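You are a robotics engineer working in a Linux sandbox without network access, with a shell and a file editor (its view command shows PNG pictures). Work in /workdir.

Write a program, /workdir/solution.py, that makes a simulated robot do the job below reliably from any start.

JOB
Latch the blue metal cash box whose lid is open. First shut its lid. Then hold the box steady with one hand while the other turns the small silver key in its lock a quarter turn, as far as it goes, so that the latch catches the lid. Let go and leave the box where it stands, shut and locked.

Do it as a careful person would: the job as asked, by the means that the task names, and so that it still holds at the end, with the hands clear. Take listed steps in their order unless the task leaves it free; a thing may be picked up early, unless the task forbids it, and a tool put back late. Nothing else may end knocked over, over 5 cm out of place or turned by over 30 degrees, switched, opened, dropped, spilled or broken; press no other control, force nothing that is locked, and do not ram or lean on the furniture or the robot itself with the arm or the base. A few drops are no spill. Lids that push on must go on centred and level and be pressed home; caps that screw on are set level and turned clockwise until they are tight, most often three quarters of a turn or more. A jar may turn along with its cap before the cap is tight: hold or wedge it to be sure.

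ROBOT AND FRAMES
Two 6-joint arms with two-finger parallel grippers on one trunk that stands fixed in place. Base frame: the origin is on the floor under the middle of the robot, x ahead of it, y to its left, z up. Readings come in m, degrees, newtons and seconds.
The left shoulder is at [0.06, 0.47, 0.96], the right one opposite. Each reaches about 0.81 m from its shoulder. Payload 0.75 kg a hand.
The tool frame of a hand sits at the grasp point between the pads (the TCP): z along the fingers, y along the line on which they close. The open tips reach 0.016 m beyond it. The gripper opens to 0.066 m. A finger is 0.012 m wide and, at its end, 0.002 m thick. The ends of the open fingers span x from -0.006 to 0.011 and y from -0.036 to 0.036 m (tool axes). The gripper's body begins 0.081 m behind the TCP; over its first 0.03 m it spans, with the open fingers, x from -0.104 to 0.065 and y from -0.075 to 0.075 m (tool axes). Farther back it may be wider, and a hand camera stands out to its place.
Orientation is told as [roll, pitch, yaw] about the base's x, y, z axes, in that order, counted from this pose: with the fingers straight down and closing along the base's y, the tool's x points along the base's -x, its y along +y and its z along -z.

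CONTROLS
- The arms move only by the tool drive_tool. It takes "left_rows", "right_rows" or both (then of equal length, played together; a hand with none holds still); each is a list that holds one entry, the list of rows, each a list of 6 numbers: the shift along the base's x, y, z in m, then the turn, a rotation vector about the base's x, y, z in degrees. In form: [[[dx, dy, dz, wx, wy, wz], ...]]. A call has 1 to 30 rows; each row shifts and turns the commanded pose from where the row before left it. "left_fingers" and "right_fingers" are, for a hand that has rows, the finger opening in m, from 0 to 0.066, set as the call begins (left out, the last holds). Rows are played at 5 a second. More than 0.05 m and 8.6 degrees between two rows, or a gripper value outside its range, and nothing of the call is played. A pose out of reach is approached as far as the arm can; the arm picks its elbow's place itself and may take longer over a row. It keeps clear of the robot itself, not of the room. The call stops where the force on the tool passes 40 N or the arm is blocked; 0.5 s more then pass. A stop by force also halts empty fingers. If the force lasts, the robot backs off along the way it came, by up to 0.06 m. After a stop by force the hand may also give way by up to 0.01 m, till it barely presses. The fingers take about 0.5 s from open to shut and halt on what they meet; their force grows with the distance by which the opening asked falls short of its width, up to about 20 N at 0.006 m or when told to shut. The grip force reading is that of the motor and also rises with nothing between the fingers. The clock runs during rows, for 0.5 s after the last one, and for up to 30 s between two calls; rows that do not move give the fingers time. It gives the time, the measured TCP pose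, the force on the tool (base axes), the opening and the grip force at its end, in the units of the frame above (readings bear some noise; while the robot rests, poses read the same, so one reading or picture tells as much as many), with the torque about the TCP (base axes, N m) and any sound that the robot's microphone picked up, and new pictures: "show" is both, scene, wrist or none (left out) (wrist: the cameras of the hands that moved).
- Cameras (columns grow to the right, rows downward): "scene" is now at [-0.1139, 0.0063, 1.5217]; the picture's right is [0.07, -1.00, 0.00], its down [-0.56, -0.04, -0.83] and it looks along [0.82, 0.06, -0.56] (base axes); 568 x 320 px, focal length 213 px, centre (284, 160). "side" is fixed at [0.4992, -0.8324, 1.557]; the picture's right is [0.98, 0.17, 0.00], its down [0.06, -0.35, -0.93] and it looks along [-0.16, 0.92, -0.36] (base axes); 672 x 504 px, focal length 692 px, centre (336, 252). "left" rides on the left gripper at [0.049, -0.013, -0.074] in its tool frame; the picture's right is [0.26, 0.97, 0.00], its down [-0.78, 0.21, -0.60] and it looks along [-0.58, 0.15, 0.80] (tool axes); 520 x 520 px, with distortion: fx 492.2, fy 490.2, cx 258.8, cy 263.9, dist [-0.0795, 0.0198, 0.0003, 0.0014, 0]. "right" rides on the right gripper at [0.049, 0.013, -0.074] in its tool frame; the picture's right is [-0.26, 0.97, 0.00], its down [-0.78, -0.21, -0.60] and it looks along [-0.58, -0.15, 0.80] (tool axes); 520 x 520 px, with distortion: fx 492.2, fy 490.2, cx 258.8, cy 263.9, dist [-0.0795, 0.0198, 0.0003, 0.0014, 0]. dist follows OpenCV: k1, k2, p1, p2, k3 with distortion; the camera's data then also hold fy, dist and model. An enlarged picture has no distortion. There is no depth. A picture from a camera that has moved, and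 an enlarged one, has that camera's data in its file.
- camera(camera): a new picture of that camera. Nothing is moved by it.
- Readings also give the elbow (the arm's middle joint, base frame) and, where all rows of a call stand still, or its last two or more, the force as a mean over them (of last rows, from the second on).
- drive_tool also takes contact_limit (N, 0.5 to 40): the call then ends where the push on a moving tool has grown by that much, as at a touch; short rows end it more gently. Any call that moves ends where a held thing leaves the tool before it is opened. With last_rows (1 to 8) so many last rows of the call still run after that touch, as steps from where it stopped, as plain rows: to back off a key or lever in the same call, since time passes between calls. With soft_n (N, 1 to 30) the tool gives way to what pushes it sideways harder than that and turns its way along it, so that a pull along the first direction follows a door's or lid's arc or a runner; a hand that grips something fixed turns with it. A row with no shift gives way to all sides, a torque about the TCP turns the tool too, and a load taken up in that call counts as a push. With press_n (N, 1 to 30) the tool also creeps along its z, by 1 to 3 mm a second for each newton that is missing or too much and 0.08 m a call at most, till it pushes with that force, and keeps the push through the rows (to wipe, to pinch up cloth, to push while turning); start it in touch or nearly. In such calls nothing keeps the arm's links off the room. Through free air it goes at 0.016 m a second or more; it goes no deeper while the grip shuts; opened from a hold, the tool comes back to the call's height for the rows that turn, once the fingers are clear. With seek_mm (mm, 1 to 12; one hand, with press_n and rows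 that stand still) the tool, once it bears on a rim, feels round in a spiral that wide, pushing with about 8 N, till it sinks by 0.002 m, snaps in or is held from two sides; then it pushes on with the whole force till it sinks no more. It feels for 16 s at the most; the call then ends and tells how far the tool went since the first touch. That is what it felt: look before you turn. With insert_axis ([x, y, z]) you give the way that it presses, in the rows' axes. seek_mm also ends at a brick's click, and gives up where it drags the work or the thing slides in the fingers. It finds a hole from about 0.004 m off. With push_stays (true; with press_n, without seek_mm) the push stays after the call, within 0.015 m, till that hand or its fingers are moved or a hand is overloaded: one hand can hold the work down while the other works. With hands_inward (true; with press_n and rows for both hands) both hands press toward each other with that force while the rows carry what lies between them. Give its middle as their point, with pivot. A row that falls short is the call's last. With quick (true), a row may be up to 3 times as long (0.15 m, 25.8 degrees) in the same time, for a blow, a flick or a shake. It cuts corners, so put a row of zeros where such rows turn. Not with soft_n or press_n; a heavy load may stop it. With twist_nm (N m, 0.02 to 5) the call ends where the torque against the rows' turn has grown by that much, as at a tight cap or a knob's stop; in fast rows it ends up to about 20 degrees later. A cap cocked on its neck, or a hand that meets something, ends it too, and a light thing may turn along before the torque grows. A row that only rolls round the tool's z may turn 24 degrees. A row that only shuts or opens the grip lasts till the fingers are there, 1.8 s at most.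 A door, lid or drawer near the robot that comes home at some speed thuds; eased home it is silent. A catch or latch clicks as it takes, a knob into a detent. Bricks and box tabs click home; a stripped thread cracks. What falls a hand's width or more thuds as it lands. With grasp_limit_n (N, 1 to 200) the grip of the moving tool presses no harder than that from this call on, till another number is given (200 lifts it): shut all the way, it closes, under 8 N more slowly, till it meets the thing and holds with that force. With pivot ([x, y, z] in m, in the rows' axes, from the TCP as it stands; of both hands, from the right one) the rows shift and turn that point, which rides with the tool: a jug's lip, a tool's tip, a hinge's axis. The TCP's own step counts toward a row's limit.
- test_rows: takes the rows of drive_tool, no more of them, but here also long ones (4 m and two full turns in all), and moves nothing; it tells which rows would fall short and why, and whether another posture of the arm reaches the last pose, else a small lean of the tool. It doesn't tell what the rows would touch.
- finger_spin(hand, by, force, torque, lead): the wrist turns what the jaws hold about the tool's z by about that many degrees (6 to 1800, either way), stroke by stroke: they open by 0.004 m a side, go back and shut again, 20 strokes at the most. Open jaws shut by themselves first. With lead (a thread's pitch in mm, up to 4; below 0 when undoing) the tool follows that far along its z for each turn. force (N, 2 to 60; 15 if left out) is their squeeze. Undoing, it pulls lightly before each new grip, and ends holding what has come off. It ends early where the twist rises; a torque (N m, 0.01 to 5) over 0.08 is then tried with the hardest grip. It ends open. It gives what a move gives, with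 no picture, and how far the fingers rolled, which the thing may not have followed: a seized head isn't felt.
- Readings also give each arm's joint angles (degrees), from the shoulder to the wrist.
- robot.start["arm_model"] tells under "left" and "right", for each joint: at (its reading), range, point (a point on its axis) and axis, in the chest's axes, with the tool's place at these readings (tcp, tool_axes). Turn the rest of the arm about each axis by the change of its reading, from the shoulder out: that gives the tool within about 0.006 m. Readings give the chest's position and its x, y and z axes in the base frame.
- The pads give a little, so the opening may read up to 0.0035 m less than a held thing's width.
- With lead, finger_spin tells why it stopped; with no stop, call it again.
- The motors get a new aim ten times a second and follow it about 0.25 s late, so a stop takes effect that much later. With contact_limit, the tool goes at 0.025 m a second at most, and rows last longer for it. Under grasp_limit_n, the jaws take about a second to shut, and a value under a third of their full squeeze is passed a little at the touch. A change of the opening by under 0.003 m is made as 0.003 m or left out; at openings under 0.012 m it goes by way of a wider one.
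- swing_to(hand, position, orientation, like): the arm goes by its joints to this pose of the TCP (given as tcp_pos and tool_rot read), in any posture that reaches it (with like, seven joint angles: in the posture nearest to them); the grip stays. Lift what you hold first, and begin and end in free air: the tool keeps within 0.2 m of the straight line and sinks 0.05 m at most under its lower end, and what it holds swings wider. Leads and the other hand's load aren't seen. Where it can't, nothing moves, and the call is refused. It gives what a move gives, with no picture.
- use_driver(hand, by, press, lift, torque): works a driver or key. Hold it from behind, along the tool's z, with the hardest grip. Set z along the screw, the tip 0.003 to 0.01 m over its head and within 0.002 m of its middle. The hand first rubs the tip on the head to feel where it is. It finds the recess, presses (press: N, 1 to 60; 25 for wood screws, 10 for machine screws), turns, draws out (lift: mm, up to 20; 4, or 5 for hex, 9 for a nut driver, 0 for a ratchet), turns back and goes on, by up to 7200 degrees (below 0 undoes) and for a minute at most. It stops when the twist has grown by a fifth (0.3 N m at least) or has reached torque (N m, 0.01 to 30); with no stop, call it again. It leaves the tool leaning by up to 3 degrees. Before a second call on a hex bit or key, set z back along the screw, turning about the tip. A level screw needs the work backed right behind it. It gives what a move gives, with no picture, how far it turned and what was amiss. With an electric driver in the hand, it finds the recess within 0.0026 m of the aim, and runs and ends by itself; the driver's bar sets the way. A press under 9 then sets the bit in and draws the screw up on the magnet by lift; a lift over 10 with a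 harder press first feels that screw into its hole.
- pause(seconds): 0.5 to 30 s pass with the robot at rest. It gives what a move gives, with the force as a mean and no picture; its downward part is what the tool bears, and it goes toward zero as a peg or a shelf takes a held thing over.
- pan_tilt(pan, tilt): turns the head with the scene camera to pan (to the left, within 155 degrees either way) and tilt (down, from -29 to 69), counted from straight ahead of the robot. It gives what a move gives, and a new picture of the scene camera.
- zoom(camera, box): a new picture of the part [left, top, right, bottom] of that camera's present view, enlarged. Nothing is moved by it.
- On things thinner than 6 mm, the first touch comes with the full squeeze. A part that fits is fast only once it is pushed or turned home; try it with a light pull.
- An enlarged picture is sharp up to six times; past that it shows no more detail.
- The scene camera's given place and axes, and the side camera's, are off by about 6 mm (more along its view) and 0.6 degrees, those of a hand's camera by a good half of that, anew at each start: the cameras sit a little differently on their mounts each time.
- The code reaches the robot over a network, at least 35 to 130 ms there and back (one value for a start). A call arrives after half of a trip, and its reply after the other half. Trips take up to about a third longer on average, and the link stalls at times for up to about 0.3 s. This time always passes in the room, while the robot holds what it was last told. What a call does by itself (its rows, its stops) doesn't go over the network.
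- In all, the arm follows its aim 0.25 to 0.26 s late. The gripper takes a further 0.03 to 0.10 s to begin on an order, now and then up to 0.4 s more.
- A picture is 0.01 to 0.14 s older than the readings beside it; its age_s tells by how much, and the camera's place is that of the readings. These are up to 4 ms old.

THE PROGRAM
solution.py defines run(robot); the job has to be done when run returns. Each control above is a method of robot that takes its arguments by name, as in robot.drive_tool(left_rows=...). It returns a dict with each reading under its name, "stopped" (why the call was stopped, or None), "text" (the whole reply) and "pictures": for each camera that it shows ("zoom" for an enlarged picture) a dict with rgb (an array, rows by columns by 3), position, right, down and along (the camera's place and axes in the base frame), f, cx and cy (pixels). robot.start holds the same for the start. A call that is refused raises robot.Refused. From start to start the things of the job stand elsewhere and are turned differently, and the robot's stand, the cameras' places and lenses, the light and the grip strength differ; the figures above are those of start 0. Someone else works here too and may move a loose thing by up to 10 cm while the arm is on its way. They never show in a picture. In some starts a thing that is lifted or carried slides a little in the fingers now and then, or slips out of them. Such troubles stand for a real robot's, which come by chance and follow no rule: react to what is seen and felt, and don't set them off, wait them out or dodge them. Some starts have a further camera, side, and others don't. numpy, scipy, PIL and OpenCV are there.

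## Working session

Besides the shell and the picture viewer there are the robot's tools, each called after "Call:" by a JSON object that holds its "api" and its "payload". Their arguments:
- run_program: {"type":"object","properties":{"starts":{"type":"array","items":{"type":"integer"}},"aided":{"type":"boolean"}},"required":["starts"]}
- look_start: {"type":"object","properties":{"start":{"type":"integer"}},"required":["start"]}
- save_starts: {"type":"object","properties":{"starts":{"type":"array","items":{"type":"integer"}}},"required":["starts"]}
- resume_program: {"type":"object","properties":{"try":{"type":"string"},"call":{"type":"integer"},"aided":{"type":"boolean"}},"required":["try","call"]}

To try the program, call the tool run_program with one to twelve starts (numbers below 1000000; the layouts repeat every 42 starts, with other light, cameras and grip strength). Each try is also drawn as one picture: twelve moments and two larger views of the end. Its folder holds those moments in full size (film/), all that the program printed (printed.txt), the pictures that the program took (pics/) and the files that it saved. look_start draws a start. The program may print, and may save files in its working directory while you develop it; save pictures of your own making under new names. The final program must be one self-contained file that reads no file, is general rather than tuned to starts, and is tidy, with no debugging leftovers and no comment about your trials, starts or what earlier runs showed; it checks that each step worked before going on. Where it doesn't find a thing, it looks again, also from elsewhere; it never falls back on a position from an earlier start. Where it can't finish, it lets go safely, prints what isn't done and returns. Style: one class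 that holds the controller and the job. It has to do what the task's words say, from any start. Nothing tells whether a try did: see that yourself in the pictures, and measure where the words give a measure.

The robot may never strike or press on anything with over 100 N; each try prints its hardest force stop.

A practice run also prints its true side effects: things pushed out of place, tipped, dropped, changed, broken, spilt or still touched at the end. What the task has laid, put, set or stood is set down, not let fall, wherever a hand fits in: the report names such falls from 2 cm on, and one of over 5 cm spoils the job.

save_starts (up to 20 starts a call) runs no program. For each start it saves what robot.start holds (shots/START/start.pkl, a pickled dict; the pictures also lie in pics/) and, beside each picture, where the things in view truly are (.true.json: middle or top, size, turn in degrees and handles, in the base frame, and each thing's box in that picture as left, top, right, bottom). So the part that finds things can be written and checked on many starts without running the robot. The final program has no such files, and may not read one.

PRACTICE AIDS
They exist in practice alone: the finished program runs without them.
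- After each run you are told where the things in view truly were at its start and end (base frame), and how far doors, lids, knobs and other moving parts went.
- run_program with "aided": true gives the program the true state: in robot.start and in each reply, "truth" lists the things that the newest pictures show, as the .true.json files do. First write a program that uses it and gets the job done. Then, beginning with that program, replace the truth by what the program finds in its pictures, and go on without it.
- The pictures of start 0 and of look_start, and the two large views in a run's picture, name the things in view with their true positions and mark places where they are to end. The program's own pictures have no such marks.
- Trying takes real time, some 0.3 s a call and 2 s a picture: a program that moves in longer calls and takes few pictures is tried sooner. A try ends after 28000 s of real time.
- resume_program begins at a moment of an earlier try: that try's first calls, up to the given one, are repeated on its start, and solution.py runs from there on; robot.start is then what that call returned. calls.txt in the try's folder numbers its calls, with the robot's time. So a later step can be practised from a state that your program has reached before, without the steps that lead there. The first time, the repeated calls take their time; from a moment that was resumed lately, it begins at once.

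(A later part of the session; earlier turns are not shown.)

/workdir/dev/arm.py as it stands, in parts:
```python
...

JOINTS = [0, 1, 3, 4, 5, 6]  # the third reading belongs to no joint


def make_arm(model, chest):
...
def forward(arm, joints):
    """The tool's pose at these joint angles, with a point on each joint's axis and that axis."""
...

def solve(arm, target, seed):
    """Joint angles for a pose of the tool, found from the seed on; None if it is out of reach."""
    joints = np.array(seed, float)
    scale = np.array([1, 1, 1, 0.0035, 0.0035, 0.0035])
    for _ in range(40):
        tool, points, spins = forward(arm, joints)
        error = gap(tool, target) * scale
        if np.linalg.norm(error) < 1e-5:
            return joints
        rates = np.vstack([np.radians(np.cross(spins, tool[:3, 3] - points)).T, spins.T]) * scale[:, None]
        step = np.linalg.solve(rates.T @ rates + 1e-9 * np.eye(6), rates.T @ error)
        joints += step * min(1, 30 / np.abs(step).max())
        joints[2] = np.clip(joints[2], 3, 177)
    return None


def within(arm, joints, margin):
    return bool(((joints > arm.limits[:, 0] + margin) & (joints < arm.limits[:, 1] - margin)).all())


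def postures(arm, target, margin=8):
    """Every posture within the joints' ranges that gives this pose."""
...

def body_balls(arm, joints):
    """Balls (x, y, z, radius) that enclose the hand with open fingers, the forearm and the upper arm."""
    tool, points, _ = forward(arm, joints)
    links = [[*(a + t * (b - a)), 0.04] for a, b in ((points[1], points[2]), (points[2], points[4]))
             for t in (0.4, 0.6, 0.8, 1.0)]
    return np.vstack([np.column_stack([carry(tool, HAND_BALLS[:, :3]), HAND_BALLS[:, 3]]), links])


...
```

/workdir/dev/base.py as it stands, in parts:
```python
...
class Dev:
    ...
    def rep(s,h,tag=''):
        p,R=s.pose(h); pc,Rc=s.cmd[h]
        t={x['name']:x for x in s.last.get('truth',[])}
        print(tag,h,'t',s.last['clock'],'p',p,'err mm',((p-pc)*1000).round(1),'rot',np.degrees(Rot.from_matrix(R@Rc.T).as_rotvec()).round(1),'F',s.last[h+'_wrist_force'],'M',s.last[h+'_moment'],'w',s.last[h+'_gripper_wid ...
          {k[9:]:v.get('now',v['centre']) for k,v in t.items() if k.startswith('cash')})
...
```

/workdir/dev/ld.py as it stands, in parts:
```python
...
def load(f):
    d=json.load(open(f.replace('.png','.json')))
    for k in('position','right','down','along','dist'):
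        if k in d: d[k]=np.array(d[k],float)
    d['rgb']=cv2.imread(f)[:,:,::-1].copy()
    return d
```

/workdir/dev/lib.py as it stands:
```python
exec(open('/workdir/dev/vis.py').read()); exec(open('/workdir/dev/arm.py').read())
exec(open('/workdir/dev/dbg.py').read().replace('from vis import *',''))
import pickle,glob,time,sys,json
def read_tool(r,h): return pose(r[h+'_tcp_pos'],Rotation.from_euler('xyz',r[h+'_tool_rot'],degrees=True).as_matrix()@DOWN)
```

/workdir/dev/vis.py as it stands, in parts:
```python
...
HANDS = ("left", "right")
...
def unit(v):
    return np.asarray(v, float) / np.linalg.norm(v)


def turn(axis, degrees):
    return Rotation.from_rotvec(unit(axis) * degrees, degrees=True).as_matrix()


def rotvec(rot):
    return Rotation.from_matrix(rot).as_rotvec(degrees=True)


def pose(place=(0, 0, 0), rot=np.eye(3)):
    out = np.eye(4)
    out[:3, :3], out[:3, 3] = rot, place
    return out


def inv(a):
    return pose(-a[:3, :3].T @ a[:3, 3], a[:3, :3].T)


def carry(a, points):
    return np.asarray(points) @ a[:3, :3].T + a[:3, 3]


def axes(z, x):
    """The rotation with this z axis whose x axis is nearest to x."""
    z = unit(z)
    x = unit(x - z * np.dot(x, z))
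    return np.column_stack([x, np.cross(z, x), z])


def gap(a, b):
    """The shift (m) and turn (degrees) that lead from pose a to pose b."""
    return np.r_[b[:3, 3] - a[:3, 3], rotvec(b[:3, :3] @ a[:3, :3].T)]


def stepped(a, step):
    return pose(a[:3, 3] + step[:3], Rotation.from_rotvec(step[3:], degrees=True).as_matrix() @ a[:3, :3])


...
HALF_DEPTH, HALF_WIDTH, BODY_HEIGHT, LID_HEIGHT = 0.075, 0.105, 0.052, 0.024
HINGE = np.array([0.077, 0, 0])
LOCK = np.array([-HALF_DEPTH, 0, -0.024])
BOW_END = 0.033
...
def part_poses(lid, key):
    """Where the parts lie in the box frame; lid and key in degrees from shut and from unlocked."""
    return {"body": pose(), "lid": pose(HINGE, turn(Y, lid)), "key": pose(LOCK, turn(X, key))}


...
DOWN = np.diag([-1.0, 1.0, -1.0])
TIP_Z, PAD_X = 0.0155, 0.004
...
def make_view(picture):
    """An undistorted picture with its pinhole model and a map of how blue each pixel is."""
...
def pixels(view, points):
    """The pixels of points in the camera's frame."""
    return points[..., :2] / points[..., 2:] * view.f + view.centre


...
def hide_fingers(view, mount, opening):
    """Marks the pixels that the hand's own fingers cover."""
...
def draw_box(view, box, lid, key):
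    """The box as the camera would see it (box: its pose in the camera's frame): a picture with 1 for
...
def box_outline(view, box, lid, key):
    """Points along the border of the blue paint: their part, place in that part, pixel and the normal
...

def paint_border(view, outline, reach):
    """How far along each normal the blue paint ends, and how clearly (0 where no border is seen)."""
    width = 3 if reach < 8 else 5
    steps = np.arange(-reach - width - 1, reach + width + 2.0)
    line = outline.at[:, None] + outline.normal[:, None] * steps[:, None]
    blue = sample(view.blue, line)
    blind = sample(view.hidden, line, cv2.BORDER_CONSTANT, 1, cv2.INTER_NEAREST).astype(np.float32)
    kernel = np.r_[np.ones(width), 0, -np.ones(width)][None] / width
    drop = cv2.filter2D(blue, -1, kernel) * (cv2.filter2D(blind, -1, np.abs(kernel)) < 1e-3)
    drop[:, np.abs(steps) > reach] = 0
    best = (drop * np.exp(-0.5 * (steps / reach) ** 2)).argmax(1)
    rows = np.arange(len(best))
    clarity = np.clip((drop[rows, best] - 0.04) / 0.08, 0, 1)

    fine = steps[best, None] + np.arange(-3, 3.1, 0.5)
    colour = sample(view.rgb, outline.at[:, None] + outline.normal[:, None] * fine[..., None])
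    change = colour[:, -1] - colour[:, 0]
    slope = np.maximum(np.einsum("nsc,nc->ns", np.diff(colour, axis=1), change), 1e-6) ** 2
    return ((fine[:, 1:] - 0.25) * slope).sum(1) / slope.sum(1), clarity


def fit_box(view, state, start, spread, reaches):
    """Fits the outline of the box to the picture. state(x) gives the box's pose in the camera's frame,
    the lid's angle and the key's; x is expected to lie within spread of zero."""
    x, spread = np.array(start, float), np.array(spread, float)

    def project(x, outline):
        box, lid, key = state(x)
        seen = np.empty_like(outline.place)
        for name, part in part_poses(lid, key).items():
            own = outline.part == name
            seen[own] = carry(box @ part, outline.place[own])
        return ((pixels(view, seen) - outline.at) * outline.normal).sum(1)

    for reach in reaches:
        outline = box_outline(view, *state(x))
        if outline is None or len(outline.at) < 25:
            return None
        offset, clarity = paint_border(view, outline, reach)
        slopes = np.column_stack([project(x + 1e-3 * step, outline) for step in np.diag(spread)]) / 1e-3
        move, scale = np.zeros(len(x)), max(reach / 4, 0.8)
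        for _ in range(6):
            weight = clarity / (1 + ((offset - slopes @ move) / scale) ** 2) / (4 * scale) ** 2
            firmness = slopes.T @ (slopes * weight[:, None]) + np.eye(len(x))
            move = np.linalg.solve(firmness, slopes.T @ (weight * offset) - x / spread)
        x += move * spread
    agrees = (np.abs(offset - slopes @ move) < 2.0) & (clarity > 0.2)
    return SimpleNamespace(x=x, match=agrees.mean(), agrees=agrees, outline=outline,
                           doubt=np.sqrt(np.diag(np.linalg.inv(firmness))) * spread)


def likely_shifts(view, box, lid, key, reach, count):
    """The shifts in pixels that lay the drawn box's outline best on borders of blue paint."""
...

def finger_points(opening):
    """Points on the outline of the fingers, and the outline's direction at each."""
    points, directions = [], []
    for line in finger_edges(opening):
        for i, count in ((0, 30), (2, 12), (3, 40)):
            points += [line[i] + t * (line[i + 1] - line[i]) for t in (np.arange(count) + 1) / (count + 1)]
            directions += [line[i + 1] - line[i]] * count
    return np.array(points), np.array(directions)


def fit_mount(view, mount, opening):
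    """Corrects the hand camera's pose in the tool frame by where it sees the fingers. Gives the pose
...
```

```bash
cd /workdir/dev; python3 - <<'E'
s=open('vis.py').read()
s=s.replace('''def fit_box(view, state, start, spread, reaches):
    """Fits the outline of the box to the picture. state(x) gives the box's pose in the camera's frame,
    the lid's angle and the key's; x is expected to lie within spread of zero."""
    x, spread = np.array(start, float), np.array(spread, float)
''','''def fit_box(view, state, start, root, reaches):
    """Fits the outline of the box to the picture. state(x) gives the box's pose in the camera's frame,
    the lid's angle and the key's; x is expected near zero, with the covariance root @ root.T."""
    x = np.array(start, float)
''')
s=s.replace("for step in np.diag(spread)])","for step in root.T])").replace("(weight * offset) - x / spread)","(weight * offset) - np.linalg.solve(root, x))").replace("x += move * spread","x += root @ move")
s=s.replace("doubt=np.sqrt(np.diag(np.linalg.inv(firmness))) * spread)","covariance=root @ np.linalg.solve(firmness, root.T))")
a=s.index('def finger_points')
s=s[:a]+'''def track_box(view, state, covariance, reach):
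    """The best fit of the box within reach (pixels) of where state puts it; None if it is out of view."""
    root = np.linalg.cholesky(covariance)
    zero = np.zeros(len(root))
    outline = box_outline(view, *state(zero))
    if outline is None or len(outline.at) < 25:
        return None
    rest = outline_pixels(view, outline, *state(zero))
    rates = np.stack([(outline_pixels(view, outline, *state(1e-3 * step)) - rest).mean(0) for step in root.T], 1) / 1e-3
    starts = [root @ np.linalg.pinv(rates) @ shift for shift in likely_shifts(view, *state(zero), reach, 3)]
    fits = [fit_box(view, state, start, root, (20, 16, 12, 8, 6, 4, 3, 3)) for start in starts]
    fits += [fit_box(view, state, zero, root, reaches) for reaches in ((30, 24, 16, 12, 8, 6, 4, 3), (8, 6, 4, 3, 3))]
    fits = [fit for fit in fits if fit]
    return max(fits, key=lambda fit: fit.match - 0.003 * np.sum(np.linalg.solve(root, fit.x) ** 2), default=None)


def box_guesses(view):
    """Rough (pose, lid angle) pairs for patches of blue paint that are shaped like the box, the best first."""
    smooth = cv2.GaussianBlur(view.blue, (0, 0), 1.5)
    top = np.percentile(smooth, 99.6)
    guesses = []
    for level in (top - 0.06, top - 0.11, top - 0.16):
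        mask = cv2.morphologyEx((smooth > level).astype(np.uint8), cv2.MORPH_CLOSE, np.ones((3, 3), np.uint8))
        count, labels, stats, middles = cv2.connectedComponentsWithStats(mask)
        for i in sorted(range(1, count), key=lambda i: -stats[i, 4])[:2]:
            if stats[i, 4] < 150:
                continue
            ray = view.camera[:3, :3] @ np.r_[(middles[i] - view.centre) / view.f, 1]
            for lid, yaw in itertools.product((105, 60, 0), range(-75, 76, 15)):
                box = pose(view.camera[:3, 3] + 0.8 * ray, turn(Z, yaw))
                for _ in range(3):
                    seen = inv(view.camera) @ box
                    drawn = (draw_box(view, seen, lid, 0)[0] > 0).astype(np.uint8)
                    sums = cv2.moments(drawn)
                    if sums["m00"] < 20:
                        break
                    shift = (middles[i] - np.array([sums["m10"], sums["m01"]]) / sums["m00"]) / view.f
                    place = (seen[:3, 3] + np.r_[shift, 0] * seen[2, 3]) * np.sqrt(sums["m00"] / stats[i, 4])
                    box[:3, 3] = carry(view.camera, place)
                both = np.count_nonzero(drawn & (labels == i))
                if 0.3 < seen[2, 3] < 1.6:
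                    guesses.append((both / (sums["m00"] + stats[i, 4] - both), box, lid))
    return [guess[1:] for guess in sorted(guesses, key=lambda guess: -guess[0])[:8]]


def place_box(view, box, lid, key, reach):
    """Fits the upright box near this pose in a picture from the head camera."""
    def state(x):
        return inv(view.camera) @ stepped(box, x[:6]), lid + x[6], key

    fit = track_box(view, state, np.diag([0.03, 0.03, 0.03, 0.5, 0.5, 8, 8]) ** 2, reach)
    if fit:
        fit.box, fit.lid = stepped(box, fit.x[:6] * [1, 1, 1, 0, 0, 1]), lid + fit.x[6]
    return fit


'''+s[a:]
a=s.index('    def project(x, outline)'); b=s.index('    for reach in reaches:')
s=s[:a]+s[b:]
s=s.replace("    x = np.array(start, float)\n\n    for reach","    x = np.array(start, float)\n    for reach")
s=s.replace("slopes = np.column_stack([project(x + 1e-3 * step, outline) for step in root.T]) / 1e-3","""moved = np.array([outline_pixels(view, outline, *state(x + 1e-3 * step)) for step in root.T])
        slopes = ((moved - outline.at) * outline.normal).sum(2).T / 1e-3""")
s=s.replace("def paint_border(",'''def outline_pixels(view, outline, box, lid, key):
    """Where the points of an outline are seen when the box lies otherwise."""
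    seen = np.empty_like(outline.place)
    for name, part in part_poses(lid, key).items():
        own = outline.part == name
        seen[own] = carry(box @ part, outline.place[own])
    return pixels(view, seen)


def paint_border(''')
s=s.replace('''    return Rotation.from_rotvec(unit(axis) * degrees, degrees=True).as_matrix()''','''    return cv2.Rodrigues(unit(axis) * np.radians(degrees))[0]''')
s=s.replace("Rotation.from_rotvec(step[3:], degrees=True).as_matrix() @ a[:3, :3])","cv2.Rodrigues(np.radians(step[3:6]))[0] @ a[:3, :3])")
open('vis.py','w').write(s)
E
cat > t7.py <<'E'
from lib import *
for s in sorted(int(p.split('/')[-1]) for p in glob.glob('../shots/*')):
    d=pickle.load(open(f'../shots/{s}/start.pkl','rb')); t={x['name']:x for x in json.load(open(f'../shots/{s}/pics/000_scene.true.json'))['things']}
    B=pose(np.array(t['cash box']['centre'])+[0,0,.026],turn(Z,t['cash box']['yaw']+90))
    t0=time.time(); v=make_view(d['pictures']['scene']); G=box_guesses(v); t1=time.time()
    fs=[(place_box(v,b,l,0,12),i) for i,(b,l) in enumerate(G[:3])]; f,i=max([f for f in fs if f[0]],key=lambda f:f[0].match)
    print(s,(gap(B,G[0][0])*[1e3,1e3,1e3,1,1,1]).round()[[0,1,2,5]],G[0][1],'->',i,(gap(B,f.box)*[1e3,1e3,1e3,1,1,1]).round(1)[[0,1,2,5]],round(f.lid,1),round(f.match,2),round(t1-t0,1),round(time.time()-t1,1))
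E
python3 t7.py
```

```text
0 [ 42.   5. -26.   0.] 105 -> 2 [ 15.3   2.8 -11.3  -2.3] 104.8 0.96 0.1 0.2
1 [ 47.  -3. -34.   0.] 105 -> 1 [ 19.8  -2.1 -22.4  -0.8] 105.5 0.95 0.1 0.2
2 [ 37. -27. -29.   0.] 105 -> 0 [ 12.3 -20.7 -19.1  -1.3] 104.9 0.92 0.2 0.2
3 [ 48.  15. -29.   0.] 105 -> 2 [ 17.9  12.8 -12.6  -2.1] 104.9 0.93 0.1 0.2
4 [ 51. -19. -34.   0.] 105 -> 2 [ 19.2 -16.4 -20.7   1.4] 104.9 0.96 0.1 0.2
5 [ 35.  -2. -25.   0.] 105 -> 2 [  4.9   0.9 -13.4   1.1] 104.3 0.93 0.1 0.2
6 [ 49. -12. -25.   0.] 105 -> 2 [ 21.5  -2.9 -14.3  -2.5] 104.7 0.97 0.2 0.2
7 [ 40. -10. -30.   0.] 105 -> 0 [ 12.7 -11.2 -18.4  -0.1] 105.4 0.91 0.1 0.2
8 [ 44.  21. -28.   0.] 105 -> 2 [ 9.3 15.2 -8.  -1.5] 104.8 0.98 0.2 0.2
9 [ 48.   2. -36.   0.] 105 -> 2 [ 16.1   3.  -20.6  -1.7] 104.9 0.94 0.1 0.2
10 [ 24.  10. -24.   0.] 105 -> 2 [-1.   7.3 -9.3 -0.7] 104.6 0.99 0.1 0.2
11 [ 71. -16. -34.   0.] 105 -> 0 [26.  -9.9 -9.5 -0.7] 106.2 0.86 0.2 0.2
12 [ 30.   2. -40.   0.] 105 -> 1 [  6.    3.1 -29.1  -0.4] 105.4 0.95 0.1 0.2
13 [ 46.   6. -32.   0.] 105 -> 0 [ 18.    4.4 -21.6   0.7] 106.3 0.96 0.2 0.2
14 [ 30.  -1. -16.   0.] 105 -> 0 [-2.2 -0.2 -0.8 -0. ] 105.4 0.89 0.2 0.2
15 [ 47.  -0. -27.   0.] 105 -> 2 [ 21.5  -2.3 -23.3   3.1] 103.8 0.84 0.1 0.2
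16 [ 32.   5. -21.   0.] 105 -> 2 [ 3.6  0.4 -7.8 -0.8] 105.5 0.94 0.2 0.2
17 [ 33. -14. -30.   0.] 105 -> 2 [  2.6  -9.2 -19.6  -2.3] 104.5 0.89 0.1 0.2
18 [ 33.  12. -26.   0.] 105 -> 1 [  7.5   9.  -11.7  -0.9] 105.6 0.94 0.2 0.2
19 [ 68. -16. -46.   0.] 105 -> 2 [ 31.8  -7.6 -28.1  -2.7] 102.6 0.9 0.2 0.2
20 [ 52.  -4. -35.   0.] 105 -> 2 [ 23.5  -4.7 -25.1   1.2] 105.3 0.91 0.1 0.2
21 [ 38.  -1. -32.   0.] 105 -> 2 [  8.9  -3.9 -17.1  -0.8] 105.5 0.96 0.1 0.2
22 [ 38. -16. -30.   0.] 105 -> 0 [  8.8 -13.9 -18.2   0.4] 106.6 0.94 0.1 0.2
23 [ 39.  17. -33.   0.] 105 -> 2 [  8.7  11.2 -15.8  -0.9] 104.6 0.93 0.1 0.2
24 [ 53.  15. -32.   0.] 105 -> 2 [ 25.2  10.8 -19.6  -0.6] 103.6 0.96 0.1 0.2
25 [ 45.  -2. -17.   0.] 105 -> 0 [16.1 -0.5 -6.6 -0.8] 105.4 0.92 0.2 0.2
26 [ 67.  -5. -33.   0.] 105 -> 0 [ 30.2  -0.  -17.8   0.3] 104.6 0.97 0.1 0.2
27 [ 45.  16. -39.   0.] 105 -> 2 [ 12.6  10.3 -23.6  -1.2] 105.1 0.97 0.2 0.2
28 [ 44.   9. -26.   0.] 105 -> 0 [ 12.7   4.1 -11.3  -0.5] 105.1 0.94 0.1 0.2
29 [ 29.  18. -20.   0.] 105 -> 2 [ 5.  12.6 -5.4 -0.9] 105.0 0.99 0.2 0.3
30 [ 48.  -2. -30.   0.] 105 -> 2 [ 23.6  -2.2 -21.1  -1.4] 105.9 0.91 0.2 0.2
31 [ 46. -21. -26.   0.] 105 -> 0 [ 22.7 -13.  -19.   -0.9] 105.5 0.95 0.2 0.2
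32 [ 57.  -3. -24.   0.] 105 -> 1 [ 38.3  -1.5 -21.6  -1.2] 104.6 0.85 0.2 0.2
33 [ 39.   7. -28.   0.] 105 -> 0 [  9.3   2.2 -16.7  -0.1] 106.1 0.96 0.1 0.2
34 [ 36.   2. -24.   0.] 105 -> 1 [ 13.   -0.9 -13.4   0.1] 106.0 0.94 0.2 0.3
35 [ 40.  -3. -32.   0.] 105 -> 0 [  9.   -3.1 -15.7  -0.6] 105.4 0.9 0.2 0.2
36 [ 64.  -2. -41.   0.] 105 -> 2 [ 33.8  -4.1 -26.1  -1.4] 105.1 0.95 0.1 0.2
37 [ 43.   6. -38.   0.] 105 -> 2 [ 12.2   2.6 -23.8  -1.8] 104.9 0.98 0.2 0.2
38 [ 48.   4. -26.   0.] 105 -> 0 [ 22.6   2.9 -16.   -0.3] 106.9 0.98 0.2 0.2
39 [ 31.   5. -29.   0.] 105 -> 1 [ 14.6   3.9 -27.   -0.6] 104.6 0.94 0.1 0.2
40 [ 54.  -9. -39.   0.] 105 -> 0 [ 24.   -7.8 -23.1  -0.2] 106.2 0.9 0.2 0.2
41 [ 38.   1. -36.   0.] 105 -> 0 [  7.1   1.1 -20.    0.7] 105.8 0.87 0.1 0.2
42 [ 45.   5. -25.   0.] 105 -> 1 [ 17.3   1.9 -14.3  -0. ] 104.3 0.93 0.1 0.2
43 [ 55. -12. -39.   0.] 105 -> 0 [ 23.3 -14.6 -22.2  -0.2] 105.8 0.92 0.1 0.2
44 [ 64.  -9. -31.   0.] 105 -> 1 [22.4 -1.9 -8.9 -3.2] 103.0 0.92 0.2 0.2
1000 [ 38.  -2. -20.   0.] 105 -> 0 [ 8.9 -5.  -7.4 -0.1] 105.4 0.97 0.1 0.2
1001 [ 50.  -6. -26.   0.] 105 -> 1 [ 23.5  -3.5 -14.9  -0.5] 104.8 0.91 0.1 0.2
5002 [ 41. -12. -29.   0.] 105 -> 0 [ 12.5  -8.  -16.2   0.1] 105.5 0.93 0.1 0.2
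5003 [ 59.  -9. -23.   0.] 105 -> 1 [ 29.9  -4.9 -12.2   0.1] 106.0 0.92 0.1 0.2
77777 [ 43.   7. -32.   0.] 105 -> 0 [ 13.5   9.1 -17.6   0.8] 104.6 0.91 0.2 0.2
```

```bash
cd /workdir/dev; python3 - <<'E'
s=open('arm.py').read()
s=s.replace('''def solve(arm, target, seed):''','''def rates(arm, joints):
    """The tool's shift (m) and turn (degrees) for a degree of each joint."""
    tool, points, spins = forward(arm, joints)
    return np.vstack([np.radians(np.cross(spins, tool[:3, 3] - points)).T, spins.T])


def joint_step(arm, joints, step):
    """The change of the joints that moves the tool by a small step."""
    scaled = rates(arm, joints) * STEP_SCALE[:, None]
    return np.linalg.solve(scaled.T @ scaled + 2e-9 * np.eye(6), scaled.T @ (step * STEP_SCALE))


def solve(arm, target, seed):''')
a=s.index("    scale = np.array([1, 1, 1"); b=s.index("        joints += step")
s=s[:a]+'''    for _ in range(30):
        error = gap(forward(arm, joints)[0], target)
        if np.linalg.norm(error * STEP_SCALE) < 2e-5:
            return joints
        step = joint_step(arm, joints, error)
'''+s[b:]
s=s.replace("belongs to no joint\n","belongs to no joint\nSTEP_SCALE = np.array([1, 1, 1, 0.0035, 0.0035, 0.0035])  # metres that a shift or a degree counts for\n")
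s=s[:s.index("def body_balls")]+'''def follow(arm, poses, joints):
    """The postures along a chain of poses, from this posture on; None where the arm cannot keep to it."""
    chain = []
    for target in poses:
        joints = solve(arm, target, joints)
        if joints is None or not within(arm, joints, 6) or abs(joints[4]) < 10:
            return None
        chain.append(joints)
    return np.array(chain)


def strain(arm, chain):
    """Grows as a chain of postures nears a stretched arm, a straight wrist or the end of a joint's range."""
    room = np.minimum(chain - arm.limits[:, 0], arm.limits[:, 1] - chain).min(0)
    return (np.maximum(25 - room, 0).sum() + max(50 - chain[:, 2].min(), 0)
            + max(30 - np.abs(chain[:, 4]).min(), 0))


def between(a, b, shift=0.02, degrees=6):
    """Poses on the straight way from a to b, in steps of at most this size."""
    step = gap(a, b)
    count = int(max(np.linalg.norm(step[:3]) / shift, np.linalg.norm(step[3:]) / degrees)) + 1
    return [stepped(a, step * (i + 1) / count) for i in range(count)]


HAND_BALLS = np.array(
    [[PAD_X, side * y, z, r] for side in (-1, 1) for y, z, r in
     ((0.036, 0.008, 0.009), (0.045, -0.025, 0.02), (0.052, -0.06, 0.025), (0.055, -0.096, 0.025))]
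    + [[0, 0, -0.096, 0.03], [0.048, 0, -0.08, 0.025], [-0.075, 0, -0.112, 0.035], [0, 0, -0.15, 0.04]])
ON_HAND = slice(0, len(HAND_BALLS))
ON_FOREARM = slice(len(HAND_BALLS), len(HAND_BALLS) + 5)


def arm_balls(arm, joints):
    """Balls (x, y, z, radius) that enclose the hand with open fingers, the forearm and the upper arm."""
    tool, points, _ = forward(arm, joints)
    links = [[*(points[a] + t * (points[b] - points[a])), 0.04]
             for a, b in ((4, 2), (2, 1)) for t in (0, 0.2, 0.4, 0.6, 0.8)]
    return np.vstack([np.column_stack([carry(tool, HAND_BALLS[:, :3]), HAND_BALLS[:, 3]]), links])


def ball_gap(a, b):
    return (np.linalg.norm(a[:, None, :3] - b[:, :3], axis=2) - a[:, None, 3] - b[:, 3]).min()


def block_gap(balls, frame, low, high):
    """The least distance of the balls from a block that spans from low to high in this frame."""
    at = carry(inv(frame), balls[:, :3])
    return (np.linalg.norm(at - np.clip(at, low, high), axis=1) - balls[:, 3]).min()
'''
open('arm.py','w').write(s)
E
cat > ctl.py <<'E'


# ---------------------------------------------------------------- the controller and the job

# The least lead (degrees) by which a joint's aim has to run ahead before friction lets it go down or up.
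BREAKAWAY = np.array([[-0.08, -1.25, -0.5, -0.1, -0.1, -0.05], [0.08, -0.2, 0.0, 0.1, 0.1, 0.05]])
# What is unknown of a hand's true pose: an offset of each joint, and a further shift and turn.
HAND_DOUBT = np.diag([1.0, 1.0, 1.0, 2.5, 2.0, 2.5, 0.012, 0.012, 0.012, 0.8, 0.8, 0.8]) ** 2
HAND_DRIFT = np.diag([0.0] * 6 + [0.005] * 3 + [0.8] * 3) ** 2


class Failed(Exception):
    """A step did not work."""


class CashBoxJob:
    def __init__(self, robot):
        self.robot = robot
        self.now = dict(robot.start)
        self.heard = []
        chest = pose(self.now["chest position"], np.array(self.now["chest axes"], float).T)
        self.arm = {h: make_arm(self.now["arm_model"][h], chest) for h in HANDS}
        self.aim = {h: self.read_pose(h) for h in HANDS}
        self.error = {h: np.zeros(12) for h in HANDS}
        self.doubt = {h: HAND_DOUBT.copy() for h in HANDS}
        self.looked_from = {h: self.joints(h) for h in HANDS}
        self.mount, self.mount_match = {}, {}
        for h in HANDS:
            view = make_view(self.now["pictures"][h])
            self.mount[h], self.mount_match[h] = fit_mount(view, inv(self.read_pose(h)) @ view.camera, self.opening(h))
        self.head = make_view(self.now["pictures"]["scene"])
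        self.box, self.lid, self.key = None, 0.0, 0.0
        self.random = np.random.default_rng(0)

    # ------------------------------------------------------------ readings

    def call(self, control, **arguments):
        reply = getattr(self.robot, control)(**arguments)
        self.now.update(reply)
        return reply

    def joints(self, hand):
        return np.array(self.now[hand + "_joint angles"], float)[JOINTS]

    def opening(self, hand):
        return self.now[hand + "_gripper_width"]

    def read_pose(self, hand):
        rot = Rotation.from_euler("xyz", self.now[hand + "_tool_rot"], degrees=True).as_matrix()
        return pose(self.now[hand + "_tcp_pos"], rot @ DOWN)

    def correction(self, hand, joints):
        """The matrix that turns a hand's errors into the step from its pose as read to its true pose."""
        return np.hstack([rates(self.arm[hand], joints), np.eye(6)])

    def tool(self, hand):
        """The hand's true pose, as far as its pictures have shown it."""
        return stepped(self.read_pose(hand), self.correction(hand, self.joints(hand)) @ self.error[hand])

    def as_read(self, hand, target, joints):
        """What the readings say when the hand, near this posture, truly is at the target."""
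        return stepped(target, -self.correction(hand, joints) @ self.error[hand])

    # ------------------------------------------------------------ looking

    def hide_arms(self, view, hands):
        for hand in hands:
            balls = arm_balls(self.arm[hand], self.joints(hand))
            seen = carry(inv(view.camera), balls[:, :3])
            nearer = np.linalg.norm(seen, axis=1) < np.linalg.norm(self.box[:3, 3] - view.camera[:3, 3]) + 0.1
            for centre, radius in zip(seen[nearer], balls[nearer, 3]):
                if centre[2] > 0.08:
                    at = tuple(int(v) for v in pixels(view, centre))
                    cv2.circle(view.hidden, at, int(view.f[0] * (radius + 0.012) / centre[2]), 1, -1)

    def zoom_on(self, point, radius):
        """An enlarged picture from the head camera of all within radius of the point; None if it is out of view."""
        seen = carry(inv(self.head.camera), point)
        at, half = pixels(self.head, seen), self.head.f[0] * radius / seen[2]
        if seen[2] < 0.1 or (at < 0.6 * half).any() or (at > self.head.size - 0.6 * half).any():
            return None
        frame = np.clip([at - half, at + half], 0, self.head.size).astype(int)
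        return make_view(self.call("zoom", camera="scene", box=frame.ravel().tolist())["pictures"]["zoom"])

    def turn_head(self, pan, tilt):
        reply = self.call("pan_tilt", pan=float(pan), tilt=float(np.clip(tilt, -29, 69)))
        self.head = make_view(reply["pictures"]["scene"])

    def check_place(self, box, lid, reach):
        """Looks with the head camera whether the box is near this pose, and takes over what it finds."""
        view = self.zoom_on(carry(box, [0.02, 0, 0.04]), 0.19)
        if view is None:
            way = box[:3, 3] - self.head.camera[:3, 3]
            self.turn_head(*np.degrees([np.arctan2(way[1], way[0]), -np.arcsin(unit(way)[2])]))
            view = self.zoom_on(carry(box, [0.02, 0, 0.04]), 0.19)
        if view is None:
            return False
        known, self.box = self.box, box
        self.hide_arms(view, HANDS)
        fit = place_box(view, box, lid, self.key, reach)
        self.note("place", view, fit)
        if fit is None or fit.match < 0.6 or fit.agrees.sum() < 80:
            self.box = known
            return False
        self.box, self.lid = fit.box, fit.lid
        return True

    def find_box(self):
        """Searches for the box with the head camera, turning the head where it is not seen."""
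        for direction in (None, (0, 40), (35, 40), (-35, 40), (0, 20), (0, 60), (70, 35), (-70, 35)):
            if direction:
                self.turn_head(*direction)
            else:
                self.head = make_view(self.call("camera", camera="scene")["pictures"]["scene"])
            fits = [place_box(self.head, box, lid, self.key, 12) for box, lid in box_guesses(self.head)]
            for fit in sorted(filter(None, fits), key=lambda fit: -fit.match)[:3]:
                if self.check_place(fit.box, fit.lid, 40):
                    return
        raise Failed("the cash box is not to be seen")

    def look(self, hand, lid_doubt=1.0, key_doubt=1.0, reach=120):
        """Takes a picture with the hand's camera and learns from the box in it where the hand truly is, and
        how the lid and the key stand. Gives the fit, or None if the picture does not agree with the box."""
        view = make_view(self.call("camera", camera=hand)["pictures"][hand])
        if self.mount_match[hand] < 0.9 and self.opening(hand) > 0.025:
            mount, match = fit_mount(view, self.mount[hand], self.opening(hand))
            if match > self.mount_match[hand]:
                self.mount[hand], self.mount_match[hand] = mount, match
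        view.camera = self.tool(hand) @ self.mount[hand]
        hide_fingers(view, self.mount[hand], self.opening(hand))
        self.hide_arms(view, [other for other in HANDS if other != hand])
        joints, read = self.joints(hand), self.read_pose(hand)
        correction = self.correction(hand, joints)
        doubt = np.diag([0.0] * 12 + [lid_doubt ** 2, key_doubt ** 2])
        moved = np.linalg.norm(joints - self.looked_from[hand])
        doubt[:12, :12] = self.doubt[hand] + HAND_DRIFT * min(0.08 + moved / 50, 1)

        def state(x):
            camera = stepped(read, correction @ (self.error[hand] + x[:12])) @ self.mount[hand]
            return inv(camera) @ self.box, self.lid + x[12], self.key + x[13]

        fit = track_box(view, state, doubt, reach)
        self.note("look " + hand, view, fit)
        if fit is None or fit.match < 0.6:
            return None
        self.error[hand] = self.error[hand] + fit.x[:12]
        self.doubt[hand], self.looked_from[hand] = fit.covariance[:12, :12], joints
        self.lid, self.key = self.lid + fit.x[12], self.key + fit.x[13]
        return fit

    def note(self, what, view, fit):
        pass

    # ------------------------------------------------------------ moving

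    def play(self, hand, aims, fingers=None, rest=0, **options):
        """Sends the hand's aim through these poses. Gives the reason if the move was stopped."""
        rows, last = [], self.aim[hand]
        for aim in aims:
            for part in between(last, aim, 0.045, 8):
                rows.append(gap(last, part).tolist())
                last = part
        rows += [[0.0] * 6] * rest
        if fingers is not None:
            options[hand + "_fingers"] = fingers
        for first in range(0, len(rows), 30):
            stopped = self.call("drive_tool", **{hand + "_rows": [rows[first:first + 30]]}, **options)["stopped"]
            if stopped:
                self.aim[hand] = self.read_pose(hand)
                return stopped
        self.aim[hand] = last
        return None

    def drive(self, hand, targets, **options):
        """Moves the hand through these true poses, with its aim led ahead against sag and friction."""
        arm, joints, read = self.arm[hand], self.joints(hand), self.read_pose(hand)
        lead = joint_step(arm, joints, gap(read, self.aim[hand]))
        aims = []
        for target in targets:
            wanted = self.as_read(hand, target, joints)
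            step = joint_step(arm, joints, gap(read, wanted))
            lead = np.where(step < -0.1, np.minimum(lead, BREAKAWAY[0]), lead)
            lead = np.where(step > 0.1, np.maximum(lead, BREAKAWAY[1]), lead)
            joints, read = joints + step, wanted
            aims.append(stepped(wanted, rates(arm, joints) @ lead))
        return self.play(hand, aims, **options)

    def move(self, hand, target, speed=0.1, **options):
        """Moves the hand straight to a true pose (speed in m a second)."""
        stopped = self.drive(hand, between(self.tool(hand), target, speed / 5), **options)
        if stopped:
            raise Failed(f"the {hand} hand was stopped: {stopped}")

    def settle(self, hand, target, shift=0.0015, speed=0.1, **options):
        """Moves the hand to a true pose and corrects it until it rests there."""
        for _ in range(8):
            self.move(hand, target, speed, rest=1, **options)
            left = gap(self.tool(hand), target)
            if np.linalg.norm(left[:3]) < shift and np.linalg.norm(left[3:]) < 500 * shift:
                return
        if np.linalg.norm(left[:3]) > 3 * shift:
            raise Failed(f"the {hand} hand does not get to its place")

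    def set_fingers(self, hand, opening):
        self.play(hand, [], fingers=opening, rest=3)

    def clearance(self, hand, joints, others):
        """How far this posture keeps from the box, the bench, what stands behind it and the robot itself."""
        balls = arm_balls(self.arm[hand], joints)
        in_box = carry(inv(self.box), balls[:, :3])
        side = (-HALF_WIDTH, HALF_WIDTH)
        return min(
            block_gap(balls, self.box, (LOCK[0] - BOW_END, side[0], -1), (HINGE[0], side[1], 0)),
            block_gap(balls, self.box @ part_poses(self.lid, 0)["lid"], (-0.165, side[0], 0), (0, side[1], LID_HEIGHT)),
            block_gap(balls, pose(), (-1, -0.15, 0), (-0.06, 0.15, 2)),
            (in_box[:, 2] - balls[:, 3]).min() + BODY_HEIGHT + 0.02,
            0.33 - (in_box[:, 0] + balls[:, 3]).max(),
            ball_gap(balls[ON_HAND], balls[ON_FOREARM][1:]) + 0.045,
            ball_gap(balls, others))

    def other_balls(self, hand):
        other = HANDS[hand == "left"]
        return arm_balls(self.arm[other], self.joints(other))

    def routes(self, hand, goal):
        """Free ways by the joints from the present posture to the goal, the short ones first."""
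        arm, start, others = self.arm[hand], self.joints(hand), self.other_balls(hand)
        ends = [self.clearance(hand, q, others) - 0.004 for q in (start, goal)]

        def free(a, b):
            for t in self.random.permutation(np.linspace(0, 1, int(np.abs(b - a).max() / 5) + 2)):
                q = a + t * (b - a)
                need = min(0.045, *(room + 0.001 * np.abs(q - end).max() for room, end in zip(ends, (start, goal))))
                if not within(arm, q, 2) or self.clearance(hand, q, others) < need:
                    return False
            return True

        if free(start, goal):
            yield [goal]
        for spread in np.linspace(5, 40, 300):
            lift = np.array([0, -1, -0.3, 0, 0, 0]) * spread
            noise = self.random.normal(size=(2, 6)) * spread * [0.4, 0.3, 0.4, 0.7, 0.7, 0.7]
            for stops in ([(start + goal) / 2 + lift + noise[0]], [start + lift + noise[0] / 2, goal + lift + noise[1] / 2]):
                if all(free(a, b) for a, b in zip([start] + stops, stops + [goal])):
                    yield stops + [goal]

    def swing(self, hand, goal):
        """Takes the arm straight by its joints to a posture, in short swings."""
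        start = self.joints(hand)
        count = int(np.abs(goal - start).max() / 50) + 1
        for i in range(count):
            joints = start + (goal - start) * (i + 1) / count
            tool = forward(self.arm[hand], joints)[0]
            stopped = self.call("swing_to", hand=hand, position=tool[:3, 3].tolist(), like=np.insert(joints, 2, 0).tolist(),
                                orientation=Rotation.from_matrix(tool[:3, :3] @ DOWN).as_euler("xyz", degrees=True).tolist())["stopped"]
            self.aim[hand] = self.read_pose(hand) if stopped else tool
            if stopped:
                raise Failed(f"the {hand} arm was stopped: {stopped}")

    def travel(self, hand, goal):
        """Takes the arm through free air to a posture."""
        for attempt in range(5):
            route = next(itertools.islice(self.routes(hand, goal), attempt, None), None)
            if route is None:
                break
            try:
                for joints in route:
                    self.swing(hand, joints)
                return
            except self.robot.Refused:
                continue
        raise Failed(f"the {hand} arm finds no free way")

    def viewpoints(self, hand, near):
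        """Postures close to this one from which the hand's camera sees the whole box, the closest first."""
        arm, others = self.arm[hand], self.other_balls(hand)
        camera = forward(arm, near)[0] @ self.mount[hand]
        middle = carry(self.box, [0.02, 0, 0.03] if self.lid > 45 else [-0.02, 0, -0.015])
        bearing = np.arctan2(*(camera[:3, 3] - middle)[1::-1])
        found = []
        for swing, height, distance in itertools.product((0, -20, 20, -45, 45), (15, 30, 45, 60), (0.27, 0.33)):
            way = -turn(Z, np.degrees(bearing) + swing) @ turn(Y, -height) @ X
            looking = pose(middle - distance * way, axes(way, camera[:3, 0]) @ turn(X, -8))
            joints = solve(arm, looking @ inv(self.mount[hand]), near)
            if joints is not None and within(arm, joints, 8) and self.clearance(hand, joints, others) > 0.04:
                found.append(joints)
        return sorted(found, key=lambda joints: np.linalg.norm((joints - near) * [1, 1, 1, 1, 1, 0.5]))
E
cat > hooks.py <<'E'


import pickle,time
np.set_printoptions(precision=4,suppress=True,linewidth=220)
def overlay(view,fit=None,gamma=.75):
    im=(255*(view.rgb[:,:,::-1]/255.).clip(0,1)**gamma).astype(np.uint8).copy()
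    e=cv2.morphologyEx(view.hidden,cv2.MORPH_GRADIENT,np.ones((2,2),np.uint8))>0; im[e]=(0,160,160)
    if fit is not None:
        for p,a in zip(fit.outline.at,fit.agrees): cv2.circle(im,tuple(np.round(p*8).astype(int)),6,(0,255,0) if a else (0,0,255),-1,shift=3)
    return im
_track=track_box
def track_box(view,state,cov,reach):
    f=_track(view,state,cov,reach)
    if f: f.state=state(f.x)
    return f
MM=np.array([1e3,1e3,1e3,1,1,1])
class Dev(CashBoxJob):
    n=0; fits=[]; verbose=False
    def call(s,control,**a):
        try: r=super().call(control,**a)
        except s.robot.Refused as e:
            print('   REFUSED',control,e,{k:v for k,v in a.items() if 'rows' not in k}); raise
        s.n+=1
        snd=[l for l in r['text'].split('\n') if 'sound' in l or 'hear' in l]
        if snd or r['stopped']: print('   call',s.n,control,'t',s.now['clock'],'stopped:',r['stopped'],snd)
        return r
    def truth(s):
        t={x['name']:x for x in s.now.get('truth',[])}
        return {k[9:] or 'box':(v['now'] if 'now' in v else v['centre']+[v['yaw']]) for k,v in t.items() if k.startswith('cash')}
    def note(s,what,view,fit):
        im=overlay(view,fit); cv2.putText(im,f'{s.n} {what}',(5,im.shape[0]-8),0,.6,(255,255,255),2); cv2.imwrite(f'fit_{s.n:03d}.jpg',im)
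        if fit is None: print('  ',s.n,what,'no fit'); return
        s.fits.append((s.n,what,fit.state,fit.match))
        pickle.dump(s.fits,open('fits.pkl','wb'))
        if what=='place': print('  ',s.n,what,round(fit.match,2),len(fit.agrees),fit.box[:3,3],'yaw %.1f lid %.1f'%(rotvec(fit.box[:3,:3])[2],fit.lid),s.truth())
        else:
            h=what.split()[1]; c=s.correction(h,s.joints(h))
            print('  ',s.n,what,round(fit.match,2),len(fit.agrees),'change',(c@fit.x[:12]*MM).round(1),'sd',(np.sqrt(np.diag(c@fit.covariance[:12,:12]@c.T))*MM).round(1)[:3],'lid %.1f key %.1f'%fit.state[1:],s.truth())
    def rep(s,h,tag,target=None):
        T=s.tool(h); print(tag,h,'n',s.n,'t',s.now['clock'],'inbox',(carry(inv(s.box),T[:3,3])*1e3).round(1),'' if target is None else ('err',(gap(target,T)*MM).round(1).tolist()),'F',s.now[h+'_wrist_force'],'M',s.now[h+'_moment'],'w',s.opening(h),'q',s.joints(h).round())
E
cat > e4.py <<'E'
def lid_grip(side,angle,out,skew,radial=.125,normal=.012):
    lid=part_poses(angle,0)['lid']
    rot=axes(turn(Z,side*skew)@(-side*Y),-lid[:3,0])
    return pose(carry(lid,[-radial,side*(HALF_WIDTH+out),normal])-rot@[PAD_X,0,TIP_Z],rot)
def run(robot):
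    J=Dev(robot); J.find_box(); h='left' if J.box[1,3]>0 else 'right'; side=1 if h=='left' else -1
    G=lambda a,o:J.box@lid_grip(side,a,o,12)
    path=[G(105,.06)]+[G(a,-.02) for a in range(105,0,-10)]
    best=min([(strain(J.arm[h],c),i,c) for i,q in enumerate(postures(J.arm[h],path[0])) for c in [follow(J.arm[h],path,q)] if c is not None])
    print(best[0],best[2][[0,-1]])
    V=J.viewpoints(h,best[2][0]); print(len(V),V[0])
    J.travel(h,V[0]); J.rep(h,'view'); J.look(h)
    J.check_place(J.box,J.lid,40)
    J.settle(h,G(105,.06)); J.rep(h,'standoff',G(105,.06)); J.look(h)
    J.settle(h,G(105,.02)); J.rep(h,'standoff',G(105,.02)); J.look(h)
    J.settle(h,G(105,-.022),speed=.04); J.rep(h,'in',G(105,-.022)); J.look(h)
    a0=105
    for a in (90,75,60,45,30):
        J.drive(h,[G(b,-.022) for b in np.linspace(a0,a,6)[1:]]); a0=a; J.rep(h,f'arc {a}',G(a,-.022)); J.lid=a; J.look(h,lid_doubt=10)
    J.move(h,G(30,.04),speed=.04); J.look(h,lid_doubt=20); J.call('pause',seconds=2); J.check_place(J.box,J.lid,40)
    print(J.now['text'])
E
cat vis.py arm.py ctl.py hooks.py e4.py > ../solution.py
```

```text
(no output)
```

Call:
{"api": "run_program", "payload": {"starts": [0], "aided": true}}

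```text
start 0: the program crashed; ended at 2 s after 2 calls; force stops 0; side effects: none; picture: runs/008_start0/film.png
truly, at the start (base frame, m): cash box lid middle [0.574, 0.106, 1.092], turned to 105.0 degrees (shut 0.0, open 105.0); cash box middle [0.46, 0.107, 0.994], turned -90.0 degrees; cash box key middle [0.376, 0.111, 0.994], turned to 90.0 degrees (shut 0.0, open 90.0)
truly, at the end (base frame, m): cash box lid middle [0.574, 0.106, 1.092], turned to 105.0 degrees (shut 0.0, open 105.0); cash box middle [0.46, 0.107, 0.994], turned -90.0 degrees; cash box key middle [0.376, 0.111, 0.994], turned to 90.0 degrees (shut 0.0, open 90.0)
truly, parts that move: cash box lid turns from 0 (shut) to 105 (open) degrees: 105 at the start, 105 to 105 on the way, 105 at the end; cash box key turns from 0 (shut) to 90 (open) degrees: 90 at the start, 90 to 90 on the way, 90 at the end
   2 place 0.89 267 [0.4673 0.1067 1.0169] yaw -0.6 lid 106.9 {'lid': 105.0, 'box': [0.46, 0.107, 0.994, -90.0], 'key': 90.0}
0.0 [[ -1.3218  28.0731  74.6514  92.303   80.1243  91.7137]
 [ 11.5698  10.0988 123.1459 106.1997  73.486  -40.546 ]]
Traceback (most recent call last):
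  File "solution.py", line 831, in run
    V=J.viewpoints(h,best[2][0]); print(len(V),V[0])
                                               ~^^^
IndexError: list index out of range
```

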